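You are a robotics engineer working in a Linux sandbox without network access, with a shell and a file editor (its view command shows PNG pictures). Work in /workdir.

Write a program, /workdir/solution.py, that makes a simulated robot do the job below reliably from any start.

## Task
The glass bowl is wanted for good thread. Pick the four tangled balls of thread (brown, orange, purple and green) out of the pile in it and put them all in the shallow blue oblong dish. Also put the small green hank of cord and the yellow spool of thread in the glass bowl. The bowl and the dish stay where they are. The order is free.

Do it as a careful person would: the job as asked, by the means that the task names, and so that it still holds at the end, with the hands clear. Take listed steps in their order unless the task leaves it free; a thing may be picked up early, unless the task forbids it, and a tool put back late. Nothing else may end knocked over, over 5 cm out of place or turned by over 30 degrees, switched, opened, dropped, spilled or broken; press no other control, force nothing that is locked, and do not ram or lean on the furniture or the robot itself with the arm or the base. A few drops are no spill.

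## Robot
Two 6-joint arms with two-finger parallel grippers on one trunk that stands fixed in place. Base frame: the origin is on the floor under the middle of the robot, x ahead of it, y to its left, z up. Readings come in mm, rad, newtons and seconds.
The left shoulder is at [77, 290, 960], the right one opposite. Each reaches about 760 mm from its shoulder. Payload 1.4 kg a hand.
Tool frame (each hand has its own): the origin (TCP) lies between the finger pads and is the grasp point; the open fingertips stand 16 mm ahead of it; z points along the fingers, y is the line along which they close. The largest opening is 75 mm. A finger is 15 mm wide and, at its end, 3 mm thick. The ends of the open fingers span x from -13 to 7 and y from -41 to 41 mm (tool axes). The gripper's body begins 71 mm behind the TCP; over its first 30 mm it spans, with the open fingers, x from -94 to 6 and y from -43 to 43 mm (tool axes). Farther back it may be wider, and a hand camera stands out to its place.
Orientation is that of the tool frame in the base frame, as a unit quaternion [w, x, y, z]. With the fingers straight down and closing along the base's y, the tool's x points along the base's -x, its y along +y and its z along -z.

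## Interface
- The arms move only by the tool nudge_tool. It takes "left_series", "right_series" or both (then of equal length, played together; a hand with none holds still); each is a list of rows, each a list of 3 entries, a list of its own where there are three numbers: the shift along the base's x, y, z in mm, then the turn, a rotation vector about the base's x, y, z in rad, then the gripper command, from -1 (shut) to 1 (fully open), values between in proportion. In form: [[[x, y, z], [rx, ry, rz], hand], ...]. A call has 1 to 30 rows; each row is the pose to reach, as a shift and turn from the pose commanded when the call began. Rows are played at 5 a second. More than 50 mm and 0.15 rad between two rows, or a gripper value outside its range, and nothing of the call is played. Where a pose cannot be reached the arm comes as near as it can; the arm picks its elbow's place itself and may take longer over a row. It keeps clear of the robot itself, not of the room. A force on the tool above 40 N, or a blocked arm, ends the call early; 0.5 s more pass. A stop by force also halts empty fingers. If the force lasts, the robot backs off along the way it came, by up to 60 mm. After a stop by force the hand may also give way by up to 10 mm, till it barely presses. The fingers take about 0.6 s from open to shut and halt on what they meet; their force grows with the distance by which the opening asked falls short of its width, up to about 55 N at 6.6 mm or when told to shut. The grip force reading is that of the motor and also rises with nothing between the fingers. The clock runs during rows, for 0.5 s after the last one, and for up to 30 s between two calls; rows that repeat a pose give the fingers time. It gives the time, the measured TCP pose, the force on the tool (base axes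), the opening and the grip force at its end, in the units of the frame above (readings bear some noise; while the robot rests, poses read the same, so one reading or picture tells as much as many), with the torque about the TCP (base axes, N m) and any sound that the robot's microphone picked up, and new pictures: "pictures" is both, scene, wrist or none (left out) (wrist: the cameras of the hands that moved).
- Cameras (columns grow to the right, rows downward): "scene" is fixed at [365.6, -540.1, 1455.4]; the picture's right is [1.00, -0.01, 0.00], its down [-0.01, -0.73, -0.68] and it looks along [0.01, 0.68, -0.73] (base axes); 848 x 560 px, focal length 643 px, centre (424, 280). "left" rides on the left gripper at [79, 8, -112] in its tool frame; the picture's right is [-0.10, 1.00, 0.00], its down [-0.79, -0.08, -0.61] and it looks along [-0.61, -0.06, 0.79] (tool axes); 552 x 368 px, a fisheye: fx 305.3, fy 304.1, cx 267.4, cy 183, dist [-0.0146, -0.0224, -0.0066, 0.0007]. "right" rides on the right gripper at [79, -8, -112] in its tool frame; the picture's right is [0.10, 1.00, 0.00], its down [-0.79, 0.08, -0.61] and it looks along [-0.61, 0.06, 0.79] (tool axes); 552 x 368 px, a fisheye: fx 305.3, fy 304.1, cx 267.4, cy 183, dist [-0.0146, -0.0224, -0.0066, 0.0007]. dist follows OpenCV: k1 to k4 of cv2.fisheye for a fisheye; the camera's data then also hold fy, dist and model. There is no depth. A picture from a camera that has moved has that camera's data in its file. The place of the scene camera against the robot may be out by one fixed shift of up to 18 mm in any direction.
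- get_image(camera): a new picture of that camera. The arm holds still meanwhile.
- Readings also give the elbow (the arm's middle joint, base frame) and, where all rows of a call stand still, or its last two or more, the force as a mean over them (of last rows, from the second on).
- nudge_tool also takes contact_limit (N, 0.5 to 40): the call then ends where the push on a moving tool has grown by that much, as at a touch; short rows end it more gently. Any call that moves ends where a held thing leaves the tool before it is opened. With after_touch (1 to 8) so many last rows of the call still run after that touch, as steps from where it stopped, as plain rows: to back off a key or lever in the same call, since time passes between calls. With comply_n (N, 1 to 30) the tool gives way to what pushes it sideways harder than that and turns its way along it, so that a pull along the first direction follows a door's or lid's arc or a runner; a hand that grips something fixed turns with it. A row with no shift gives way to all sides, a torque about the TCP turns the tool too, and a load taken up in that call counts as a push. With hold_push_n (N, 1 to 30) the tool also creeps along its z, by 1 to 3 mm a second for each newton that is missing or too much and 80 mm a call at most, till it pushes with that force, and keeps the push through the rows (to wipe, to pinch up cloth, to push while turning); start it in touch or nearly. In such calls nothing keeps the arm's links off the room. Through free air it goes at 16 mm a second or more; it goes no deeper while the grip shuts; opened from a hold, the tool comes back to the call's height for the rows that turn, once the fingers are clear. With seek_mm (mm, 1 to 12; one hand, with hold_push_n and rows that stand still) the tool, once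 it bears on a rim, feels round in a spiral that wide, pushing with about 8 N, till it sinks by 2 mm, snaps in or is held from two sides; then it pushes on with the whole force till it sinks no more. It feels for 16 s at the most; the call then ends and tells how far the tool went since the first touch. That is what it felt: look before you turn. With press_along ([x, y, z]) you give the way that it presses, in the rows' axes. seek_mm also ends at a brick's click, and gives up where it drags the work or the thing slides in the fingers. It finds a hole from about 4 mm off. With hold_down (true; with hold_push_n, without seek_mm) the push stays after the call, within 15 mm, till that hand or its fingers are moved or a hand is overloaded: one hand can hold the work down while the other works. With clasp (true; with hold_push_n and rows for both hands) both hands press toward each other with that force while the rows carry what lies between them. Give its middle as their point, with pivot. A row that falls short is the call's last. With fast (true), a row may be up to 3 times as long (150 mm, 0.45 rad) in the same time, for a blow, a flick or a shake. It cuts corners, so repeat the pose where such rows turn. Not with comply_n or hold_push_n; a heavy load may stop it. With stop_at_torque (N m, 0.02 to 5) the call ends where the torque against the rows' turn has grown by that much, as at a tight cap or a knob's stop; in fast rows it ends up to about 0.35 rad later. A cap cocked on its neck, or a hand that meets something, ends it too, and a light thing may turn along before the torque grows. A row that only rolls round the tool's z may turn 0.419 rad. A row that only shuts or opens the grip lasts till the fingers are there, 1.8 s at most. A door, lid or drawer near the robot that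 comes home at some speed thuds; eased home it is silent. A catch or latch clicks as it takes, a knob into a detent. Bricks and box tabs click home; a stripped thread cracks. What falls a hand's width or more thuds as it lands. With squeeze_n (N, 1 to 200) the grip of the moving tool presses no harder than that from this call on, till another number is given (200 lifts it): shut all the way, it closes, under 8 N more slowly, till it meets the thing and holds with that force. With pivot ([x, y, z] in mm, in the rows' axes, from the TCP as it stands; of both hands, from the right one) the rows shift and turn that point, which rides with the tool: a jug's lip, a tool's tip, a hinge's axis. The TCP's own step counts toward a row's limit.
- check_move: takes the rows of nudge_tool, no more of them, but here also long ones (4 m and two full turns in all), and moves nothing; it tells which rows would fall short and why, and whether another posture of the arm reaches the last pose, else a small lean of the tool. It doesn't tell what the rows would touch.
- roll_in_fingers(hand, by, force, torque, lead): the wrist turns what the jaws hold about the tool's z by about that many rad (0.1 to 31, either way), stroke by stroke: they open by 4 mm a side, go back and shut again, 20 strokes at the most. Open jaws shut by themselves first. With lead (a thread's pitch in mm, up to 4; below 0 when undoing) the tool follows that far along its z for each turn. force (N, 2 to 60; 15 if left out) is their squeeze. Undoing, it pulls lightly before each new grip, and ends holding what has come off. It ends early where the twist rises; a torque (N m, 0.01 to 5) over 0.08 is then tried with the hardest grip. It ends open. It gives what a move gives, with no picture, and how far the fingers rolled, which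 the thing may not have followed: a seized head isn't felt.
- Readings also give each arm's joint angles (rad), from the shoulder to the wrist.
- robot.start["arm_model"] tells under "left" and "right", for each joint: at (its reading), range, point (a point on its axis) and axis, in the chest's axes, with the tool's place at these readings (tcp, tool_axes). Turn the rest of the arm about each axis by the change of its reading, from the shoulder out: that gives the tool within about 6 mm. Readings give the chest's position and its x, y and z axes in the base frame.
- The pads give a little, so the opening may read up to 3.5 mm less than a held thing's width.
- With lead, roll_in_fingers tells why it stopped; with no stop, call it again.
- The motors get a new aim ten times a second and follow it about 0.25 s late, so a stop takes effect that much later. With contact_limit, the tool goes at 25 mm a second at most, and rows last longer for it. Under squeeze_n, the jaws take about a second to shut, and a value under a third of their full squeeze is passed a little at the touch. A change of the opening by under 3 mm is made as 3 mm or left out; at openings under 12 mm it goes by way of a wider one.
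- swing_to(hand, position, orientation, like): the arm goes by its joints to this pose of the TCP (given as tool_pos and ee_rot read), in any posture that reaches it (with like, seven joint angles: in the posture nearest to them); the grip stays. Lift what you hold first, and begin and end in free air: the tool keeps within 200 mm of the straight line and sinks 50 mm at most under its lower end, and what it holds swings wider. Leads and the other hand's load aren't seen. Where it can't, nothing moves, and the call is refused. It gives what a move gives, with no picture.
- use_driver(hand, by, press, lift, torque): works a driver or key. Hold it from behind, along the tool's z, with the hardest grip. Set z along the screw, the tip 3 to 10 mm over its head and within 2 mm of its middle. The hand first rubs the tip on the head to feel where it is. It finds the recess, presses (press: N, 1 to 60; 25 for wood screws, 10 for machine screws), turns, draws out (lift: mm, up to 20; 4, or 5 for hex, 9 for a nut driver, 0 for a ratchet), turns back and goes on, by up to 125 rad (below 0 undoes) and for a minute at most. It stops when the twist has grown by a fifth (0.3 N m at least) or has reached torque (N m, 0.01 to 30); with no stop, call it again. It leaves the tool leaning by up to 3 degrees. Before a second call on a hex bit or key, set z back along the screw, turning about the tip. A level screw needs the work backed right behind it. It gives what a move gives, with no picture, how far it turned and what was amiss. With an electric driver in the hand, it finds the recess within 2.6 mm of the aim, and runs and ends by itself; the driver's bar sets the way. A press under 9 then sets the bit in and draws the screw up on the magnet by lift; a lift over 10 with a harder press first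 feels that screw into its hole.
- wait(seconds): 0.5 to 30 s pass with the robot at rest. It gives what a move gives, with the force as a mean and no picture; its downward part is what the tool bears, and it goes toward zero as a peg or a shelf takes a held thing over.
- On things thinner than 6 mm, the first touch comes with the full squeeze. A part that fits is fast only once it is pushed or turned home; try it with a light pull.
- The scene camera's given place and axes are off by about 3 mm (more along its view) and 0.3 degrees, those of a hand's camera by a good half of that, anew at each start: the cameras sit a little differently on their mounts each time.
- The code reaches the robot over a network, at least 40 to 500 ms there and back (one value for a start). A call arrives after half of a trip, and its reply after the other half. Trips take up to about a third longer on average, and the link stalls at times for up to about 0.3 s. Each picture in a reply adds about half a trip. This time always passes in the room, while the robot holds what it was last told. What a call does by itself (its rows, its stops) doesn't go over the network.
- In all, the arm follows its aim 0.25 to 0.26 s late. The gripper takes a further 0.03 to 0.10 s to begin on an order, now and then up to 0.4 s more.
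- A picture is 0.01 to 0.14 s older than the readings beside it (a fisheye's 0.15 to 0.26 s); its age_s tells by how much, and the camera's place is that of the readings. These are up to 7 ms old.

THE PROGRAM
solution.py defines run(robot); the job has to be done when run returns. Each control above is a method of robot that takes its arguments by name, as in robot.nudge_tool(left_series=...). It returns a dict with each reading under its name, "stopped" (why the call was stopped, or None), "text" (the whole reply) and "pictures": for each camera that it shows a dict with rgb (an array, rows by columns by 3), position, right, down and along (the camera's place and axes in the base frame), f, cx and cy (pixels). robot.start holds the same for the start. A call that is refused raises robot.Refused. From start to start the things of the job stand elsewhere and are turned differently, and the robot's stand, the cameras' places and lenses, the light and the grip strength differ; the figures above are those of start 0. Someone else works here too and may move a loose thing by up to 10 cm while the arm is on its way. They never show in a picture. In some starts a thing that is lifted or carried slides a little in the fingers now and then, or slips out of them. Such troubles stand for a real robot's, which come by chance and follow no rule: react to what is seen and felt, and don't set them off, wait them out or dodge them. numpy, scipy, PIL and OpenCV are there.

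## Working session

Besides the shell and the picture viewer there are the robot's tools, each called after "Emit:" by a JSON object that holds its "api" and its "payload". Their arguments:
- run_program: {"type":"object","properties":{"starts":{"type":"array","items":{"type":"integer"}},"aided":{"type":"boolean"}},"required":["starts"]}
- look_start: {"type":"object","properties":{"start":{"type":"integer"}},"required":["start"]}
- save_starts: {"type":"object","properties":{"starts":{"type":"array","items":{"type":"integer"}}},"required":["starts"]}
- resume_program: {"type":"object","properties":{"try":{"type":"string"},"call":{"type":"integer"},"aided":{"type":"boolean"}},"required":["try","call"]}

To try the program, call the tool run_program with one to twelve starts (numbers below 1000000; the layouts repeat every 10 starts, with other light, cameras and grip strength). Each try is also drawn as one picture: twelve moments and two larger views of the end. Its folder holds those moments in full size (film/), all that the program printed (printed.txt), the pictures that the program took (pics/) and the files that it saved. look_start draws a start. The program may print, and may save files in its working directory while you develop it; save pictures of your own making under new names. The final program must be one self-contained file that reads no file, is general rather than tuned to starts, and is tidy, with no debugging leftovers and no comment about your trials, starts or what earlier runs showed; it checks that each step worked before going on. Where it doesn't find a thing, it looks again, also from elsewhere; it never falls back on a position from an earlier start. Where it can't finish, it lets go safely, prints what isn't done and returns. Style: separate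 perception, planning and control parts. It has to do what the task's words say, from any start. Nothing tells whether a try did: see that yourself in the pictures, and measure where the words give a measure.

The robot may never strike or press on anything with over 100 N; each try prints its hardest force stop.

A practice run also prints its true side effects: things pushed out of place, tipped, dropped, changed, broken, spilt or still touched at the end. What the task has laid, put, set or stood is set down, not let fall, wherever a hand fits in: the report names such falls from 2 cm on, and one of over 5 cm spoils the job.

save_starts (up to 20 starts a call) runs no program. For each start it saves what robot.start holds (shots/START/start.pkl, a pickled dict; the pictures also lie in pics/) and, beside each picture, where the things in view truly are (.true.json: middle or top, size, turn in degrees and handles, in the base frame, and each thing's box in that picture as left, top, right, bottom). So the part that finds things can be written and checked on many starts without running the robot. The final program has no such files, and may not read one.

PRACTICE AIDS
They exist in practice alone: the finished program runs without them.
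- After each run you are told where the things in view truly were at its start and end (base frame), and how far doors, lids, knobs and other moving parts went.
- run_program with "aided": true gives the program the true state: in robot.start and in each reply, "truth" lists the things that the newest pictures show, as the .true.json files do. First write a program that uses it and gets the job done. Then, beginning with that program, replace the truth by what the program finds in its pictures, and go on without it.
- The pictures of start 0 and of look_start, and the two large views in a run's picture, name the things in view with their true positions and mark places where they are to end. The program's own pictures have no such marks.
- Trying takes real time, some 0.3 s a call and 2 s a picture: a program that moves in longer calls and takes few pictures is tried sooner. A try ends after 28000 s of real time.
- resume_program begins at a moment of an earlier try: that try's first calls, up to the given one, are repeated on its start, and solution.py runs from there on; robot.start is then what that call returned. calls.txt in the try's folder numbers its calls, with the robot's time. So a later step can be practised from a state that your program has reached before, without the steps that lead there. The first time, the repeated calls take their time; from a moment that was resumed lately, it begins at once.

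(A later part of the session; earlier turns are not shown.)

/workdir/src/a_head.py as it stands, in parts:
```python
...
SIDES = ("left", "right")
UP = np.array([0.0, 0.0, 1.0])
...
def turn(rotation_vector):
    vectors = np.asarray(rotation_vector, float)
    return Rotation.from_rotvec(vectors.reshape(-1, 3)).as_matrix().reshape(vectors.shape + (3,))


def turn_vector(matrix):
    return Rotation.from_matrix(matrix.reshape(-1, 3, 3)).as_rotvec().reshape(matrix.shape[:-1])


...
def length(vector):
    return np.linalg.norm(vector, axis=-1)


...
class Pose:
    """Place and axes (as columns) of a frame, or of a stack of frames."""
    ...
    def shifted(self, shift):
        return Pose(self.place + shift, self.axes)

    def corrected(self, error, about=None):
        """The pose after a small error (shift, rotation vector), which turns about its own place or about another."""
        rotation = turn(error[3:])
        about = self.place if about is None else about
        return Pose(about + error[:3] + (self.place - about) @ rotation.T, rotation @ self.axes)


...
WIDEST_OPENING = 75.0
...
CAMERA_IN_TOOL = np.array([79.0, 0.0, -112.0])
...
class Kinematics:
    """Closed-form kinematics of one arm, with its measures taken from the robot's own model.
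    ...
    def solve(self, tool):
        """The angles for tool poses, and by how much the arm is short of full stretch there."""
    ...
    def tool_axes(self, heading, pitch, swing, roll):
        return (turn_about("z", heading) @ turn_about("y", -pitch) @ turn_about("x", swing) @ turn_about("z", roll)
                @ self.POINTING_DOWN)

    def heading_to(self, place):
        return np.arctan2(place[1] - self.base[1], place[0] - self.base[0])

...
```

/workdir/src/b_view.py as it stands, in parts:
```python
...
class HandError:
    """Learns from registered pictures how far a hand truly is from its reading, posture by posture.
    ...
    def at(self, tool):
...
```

```bash
cd /workdir; cat > src/e_control.py <<'E'


# ----------------------------------------------------------------------------------------------------------------------
# Control
# ----------------------------------------------------------------------------------------------------------------------

class Setback(Exception):
    """A step did not work; the job looks again and decides what to do next."""


class Link:
    """The robot, with its newest readings."""

    def __init__(self, robot):
        self.robot = robot
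        self.readings = dict(robot.start)

    def call(self, control, **arguments):
        try:
            reply = getattr(self.robot, control)(**arguments)
        except self.robot.Refused as refusal:
            raise Setback(f"{control} was refused: {refusal}") from refusal
        self.readings.update(reply)
        return reply

    def picture(self, camera):
        return self.call("get_image", camera=camera)["pictures"][camera]


class Arm:
    """One arm. Its moves take poses as they truly are; it turns them into readings and makes up for its friction."""
    FRICTION_LAG = np.radians([0.18, 0.72, 0.4, 0.3, 0.3, 0.35])  # a joint comes to rest this far behind its command
    MOST_ROWS = 30

    def __init__(self, link, side):
        self.link, self.side = link, side
        self.kinematics = Kinematics(link.robot.start, side)
        self.error = HandError(self.kinematics)
        self.lead = np.zeros(6)  # of the commanded angles over the read ones
        self.grip_command = 1.0

    @property
    def reading(self):
        w, x, y, z = self.link.readings[f"{self.side}_ee_rot"]
        return Pose(np.array(self.link.readings[f"{self.side}_tool_pos"], float),
                    Rotation.from_quat([x, y, z, w]).as_matrix())

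    @property
    def pose(self):
        return self.reading.corrected(self.error.at(self.reading))

    @property
    def opening(self):
        return self.link.readings[f"{self.side}_opening"]

    def as_read(self, pose, like=None):
        """What the readings would be at true poses; for a stack of them, with the error of the one pose `like`."""
        like = pose if like is None else like
        error = self.error.at(like.corrected(-self.error.at(like)))
        return Pose(pose.place - error[:3], turn(-error[3:]) @ pose.axes)

    def leeway(self, poses, like=None):
        return self.kinematics.leeway(self.as_read(poses, like))

    def way(self, start, goal, stride):
        """Angles, row by row, between two read poses: on a straight line if the arm can, else at the line's height."""
        kinematics = self.kinematics
        first, last = kinematics.solve(start)[0], kinematics.solve(goal)[0]
        count = int(np.ceil(max(length(goal.place - start.place) / stride, np.abs(last - first)[3:].sum() / 0.11, 1)))
        shares = np.linspace(0, 1, count + 1)[1:, None]
        swept = kinematics.pose(first + shares * (last - first))
        line = Pose(start.place + shares * (goal.place - start.place), swept.axes)
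        if kinematics.leeway(line).min() < min(8.0, kinematics.leeway(start), kinematics.leeway(goal)) - 1:
            line.place[:, :2] = swept.place[:, :2]
        return kinematics.solve(line)[0]

    def move(self, *goals, stride=25.0, opening=None):
        """Go through true poses and come to rest at the last. Raises a Setback if the arm is stopped on the way."""
        if opening is not None:
            self.grip_command = 2 * opening / WIDEST_OPENING - 1
        poses = [self.reading] + [self.as_read(goal) for goal in goals]
        path = np.vstack([self.way(start, goal, stride) for start, goal in zip(poses, poses[1:])])
        before_last = path[-2] if len(path) > 1 else self.kinematics.solve(self.reading)[0]
        path = np.vstack([path[:-1], 0.3 * before_last + 0.7 * path[-1], path[-1], path[-1], path[-1]])
        while len(path):
            path = path[self._play(path):]

    def settle(self, goal, within=1.5, stride=12.0):
        """Go to a pose near by, and correct what the friction leaves."""
        for _ in range(3):
            self.move(goal, stride=stride)
            if length(self.pose.place - goal.place) <= within:
                break

    def _play(self, path):
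        """Play as many rows of the path as one call takes, and tell how many those were."""
        before = self.kinematics.solve(self.reading)[0]
        origin = last = self.kinematics.pose(before + self.lead)
        commanded, lead, rows, played = before + self.lead, self.lead, [], 0
        for angles in path:
            lead = np.clip(lead + 6 * (angles - before), -self.FRICTION_LAG, self.FRICTION_LAG)
            aim = self.kinematics.pose(angles + lead)
            rotation = turn_vector(aim.axes @ last.axes.T)
            parts = int(max(length(aim.place - last.place) / 45, length(rotation) / 0.145)) + 1
            if len(rows) + parts > self.MOST_ROWS and rows:
                break
            for share in np.arange(1, parts + 1) / parts:
                shift = last.place + share * (aim.place - last.place) - origin.place
                rows.append([shift.tolist(), turn_vector(turn(share * rotation) @ last.axes @ origin.axes.T).tolist(),
                             self.grip_command])
            commanded, before, last, played = angles + lead, angles, aim, played + 1
        reply = self.link.call("nudge_tool", **{f"{self.side}_series": rows})
        if reply["stopped"]:
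            self.lead = np.zeros(6)
            raise Setback(f"the {self.side} arm was stopped: {reply['stopped']}")
        self.lead = np.clip(commanded - self.kinematics.solve(self.reading)[0], -self.FRICTION_LAG, self.FRICTION_LAG)
        return played

    def set_fingers(self, opening, squeeze=None, rows=3):
        self.grip_command = 2 * opening / WIDEST_OPENING - 1
        limit = {} if squeeze is None else {"squeeze_n": squeeze}
        still = [[0.0, 0.0, 0.0], [0.0, 0.0, 0.0], self.grip_command]
        self.link.call("nudge_tool", **{f"{self.side}_series": [still] * rows}, **limit)
E
cat > dev/rec.py <<'E'


class Recorder:
    def __init__(s, robot):
        s.r=robot; s.start=robot.start; s.Refused=robot.Refused; s.log=[('start',{},robot.start)]
    def __getattr__(s,name):
        def f(**kw):
            r=getattr(s.r,name)(**kw); s.log.append((name,kw,r)); return r
        return f
    def save(s):
        import pickle; pickle.dump(s.log,open('log.pkl','wb'))
E
cat > dev/survey_main.py <<'E'

def view_pose(arm,target,distance,roll):
    k=arm.kinematics
    pitch=np.radians(np.arange(0,50,2.5))
    axes=k.tool_axes(k.heading_to(target),pitch,0.0,np.radians(roll))
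    own=CAMERA_IN_TOOL+distance*np.array([-np.sin(.33),0,np.cos(.33)])
    P=Pose(target-axes@own,axes)
    return P[np.argmax(arm.leeway(P,P[4])>20)]
def run(robot):
    robot=Recorder(robot); link=Link(robot); arms={s:Arm(link,s) for s in SIDES}
    def park(a):
        p=np.array([230,np.sign(a.kinematics.base[1])*310,1000.]); a.move(Pose(p,a.kinematics.tool_axes(0.,0.05,0.,0.)),stride=35)
    for a in arms.values(): park(a)
    print(link.picture('scene').keys())
    z=740
    for s,views in(('right',[((500,-150,z),290,0),((520,-10,z),270,-70),((530,-100,z),260,50)]),('left',[((560,190,z),290,0),((550,130,z),270,60),((530,40,z),250,-60)])):
        a=arms[s]
        for t,d,r in views:
            g=view_pose(a,np.array(t,float),d,r); a.move(g); link.picture(s)
            print(s,g.place.round(),(a.pose.place-g.place).round(1),np.degrees(turn_vector(a.pose.axes@g.axes.T)).round(1))
        if s=='left':
            b=[t for t in robot.start['truth'] if t['name']=='glass bowl'][0]['centre']
            g=view_pose(a,np.array([b[0],b[1],767.]),190,-90); a.move(g,opening=56); link.picture(s)
            for dz in(10,-10,-5,-3,4):
                g=g.shifted(dz*UP); a.move(g,stride=10); print(dz,(a.pose.place-g.place).round(1))
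            a.move(g.shifted(60*UP))
        park(a)
    robot.save()
E
cat src/a_head.py src/b_view.py src/e_control.py dev/rec.py dev/survey_main.py > solution.py
```

```text
(no output)
```

Emit:
{"api": "run_program", "payload": {"starts": [4], "aided": true}}

```text
start 4: the program ran to its end; ended at 56 s after 25 calls; force stops 0; side effects: none; picture: runs/004_start4/film.png
truly, at the start (base frame, mm): thread tangle middle [521.0, 54.0, 798.0], turned -93.0 degrees; washing tablet dish middle [470.0, -139.0, 750.0], turned -90.0 degrees; thread tangle middle [520.0, 26.0, 767.0], turned -90.0 degrees; thread tangle middle [541.0, 62.0, 767.0], turned -90.0 degrees; thread tangle middle [499.0, 63.0, 767.0], turned -90.0 degrees; cord hank middle [647.0, 123.0, 761.0], turned 11.0 degrees; glass bowl middle [520.0, 50.0, 768.0], turned -90.0 degrees; thread spool middle [432.0, 186.0, 770.0], turned -100.0 degrees; order slip middle [563.0, 368.0, 740.0], its own corners [[474.0, 466.0, 740.0], [438.0, 323.0, 740.0], [652.0, 270.0, 740.0], [687.0, 413.0, 740.0]], 100% lying open; stapler arm middle [543.0, 435.0, 764.0], turned to -0.0 degrees (shut 0.0, open 7.0); mouse middle [497.0, -272.0, 759.0], turned -76.0 degrees; stapler middle [555.0, 426.0, 750.0], turned -125.0 degrees; desk mat middle [562.0, -78.0, 741.0], turned -88.0 degrees; laptop cord middle [651.0, 186.0, 747.0]; chalk holder middle [622.0, 382.0, 750.0], turned -35.0 degrees
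truly, at the end (base frame, mm): thread tangle middle [521.0, 54.0, 798.0], turned -93.0 degrees; washing tablet dish middle [470.0, -139.0, 750.0], turned -90.0 degrees; thread tangle middle [520.0, 26.0, 767.0], turned -90.0 degrees; thread tangle middle [541.0, 62.0, 767.0], turned -90.0 degrees; thread tangle middle [499.0, 63.0, 767.0], turned -90.0 degrees; cord hank middle [647.0, 123.0, 761.0], turned 11.0 degrees; glass bowl middle [520.0, 50.0, 768.0], turned -90.0 degrees; thread spool middle [432.0, 186.0, 770.0], turned -100.0 degrees; printer output tray middle [405.0, -470.0, 761.0], slid to 75.0 (shut 0.0, open 85.0); newspaper middle [370.0, -610.0, 896.0], its own corners [[562.0, -486.0, 896.0], [182.0, -479.0, 896.0], [178.0, -734.0, 897.0], [558.0, -741.0, 897.0]], 100% lying open; scanner lid middle [374.0, -624.0, 890.0], turned to -0.0 degrees (shut 0.0, open 70.0); mouse middle [497.0, -272.0, 759.0], turned -76.0 degrees; sheet of paper middle [405.0, -620.0, 897.0], its own corners [[565.0, -534.0, 897.0], [270.0, -498.0, 897.0], [245.0, -706.0, 896.0], [540.0, -742.0, 896.0]], 100% lying open; stapler arm middle [543.0, 435.0, 764.0], turned to -0.0 degrees (shut 0.0, open 7.0); ink tank printer middle [405.0, -670.0, 874.0], turned -180.0 degrees; order slip middle [563.0, 368.0, 740.0], its own corners [[474.0, 466.0, 740.0], [438.0, 323.0, 740.0], [652.0, 270.0, 740.0], [687.0, 413.0, 740.0]], 100% lying open
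truly, parts that move: stapler arm turns from 0 (shut) to 7 (open) degrees: -0 at the start, -0 to -0 on the way, -0 at the end; printer output tray slides from 0 (shut) to 85 (open) mm: 75 at the start, 75 to 75 on the way, 75 at the end; scanner lid turns from 0 (shut) to 70 (open) degrees: -0 at the start, -0 to -0 on the way, -0 at the end; laptop lid turns from 0 (shut) to 105 (open) degrees: -0 at the start, -0 to -0 on the way, -0 at the end; printer power key slides from 0 (shut) to 3 (open) mm: -0 at the start, -0 to -0 on the way, -0 at the end; printer copy key slides from 0 (shut) to 3 (open) mm: -0 at the start, -0 to -0 on the way, -0 at the end
dict_keys(['position', 'right', 'down', 'along', 'f', 'cx', 'cy', 'age_s', 'rgb'])
right [ 479. -157.  902.] [-1.3  0.9 -1. ] [ 0.3 -0.  -0. ]
right [487. -21. 879.] [-0.6  0.8  0.7] [0.2 0.1 0.2]
right [ 512. -112.  872.] [ 0.3 -0.5 -2. ] [-0.1  0.2 -0. ]
left [518. 199. 897.] [-1.1 -0.3 -1.3] [-0.   0.2 -0.2]
left [526. 131. 882.] [ 0.8  0.  -3.6] [0.  0.4 0.1]
left [506.  55. 861.] [ 0.4  1.2 -4.1] [ 0.2 -0.6  0.1]
10 [-1.2 -0.8 -0.2]
-10 [ 0.1  0.4 -0.5]
-5 [-0.5 -0.3 -0.6]
-3 [-1.5  2.  -2.5]
4 [ 0.8 -1.1 -2. ]
```

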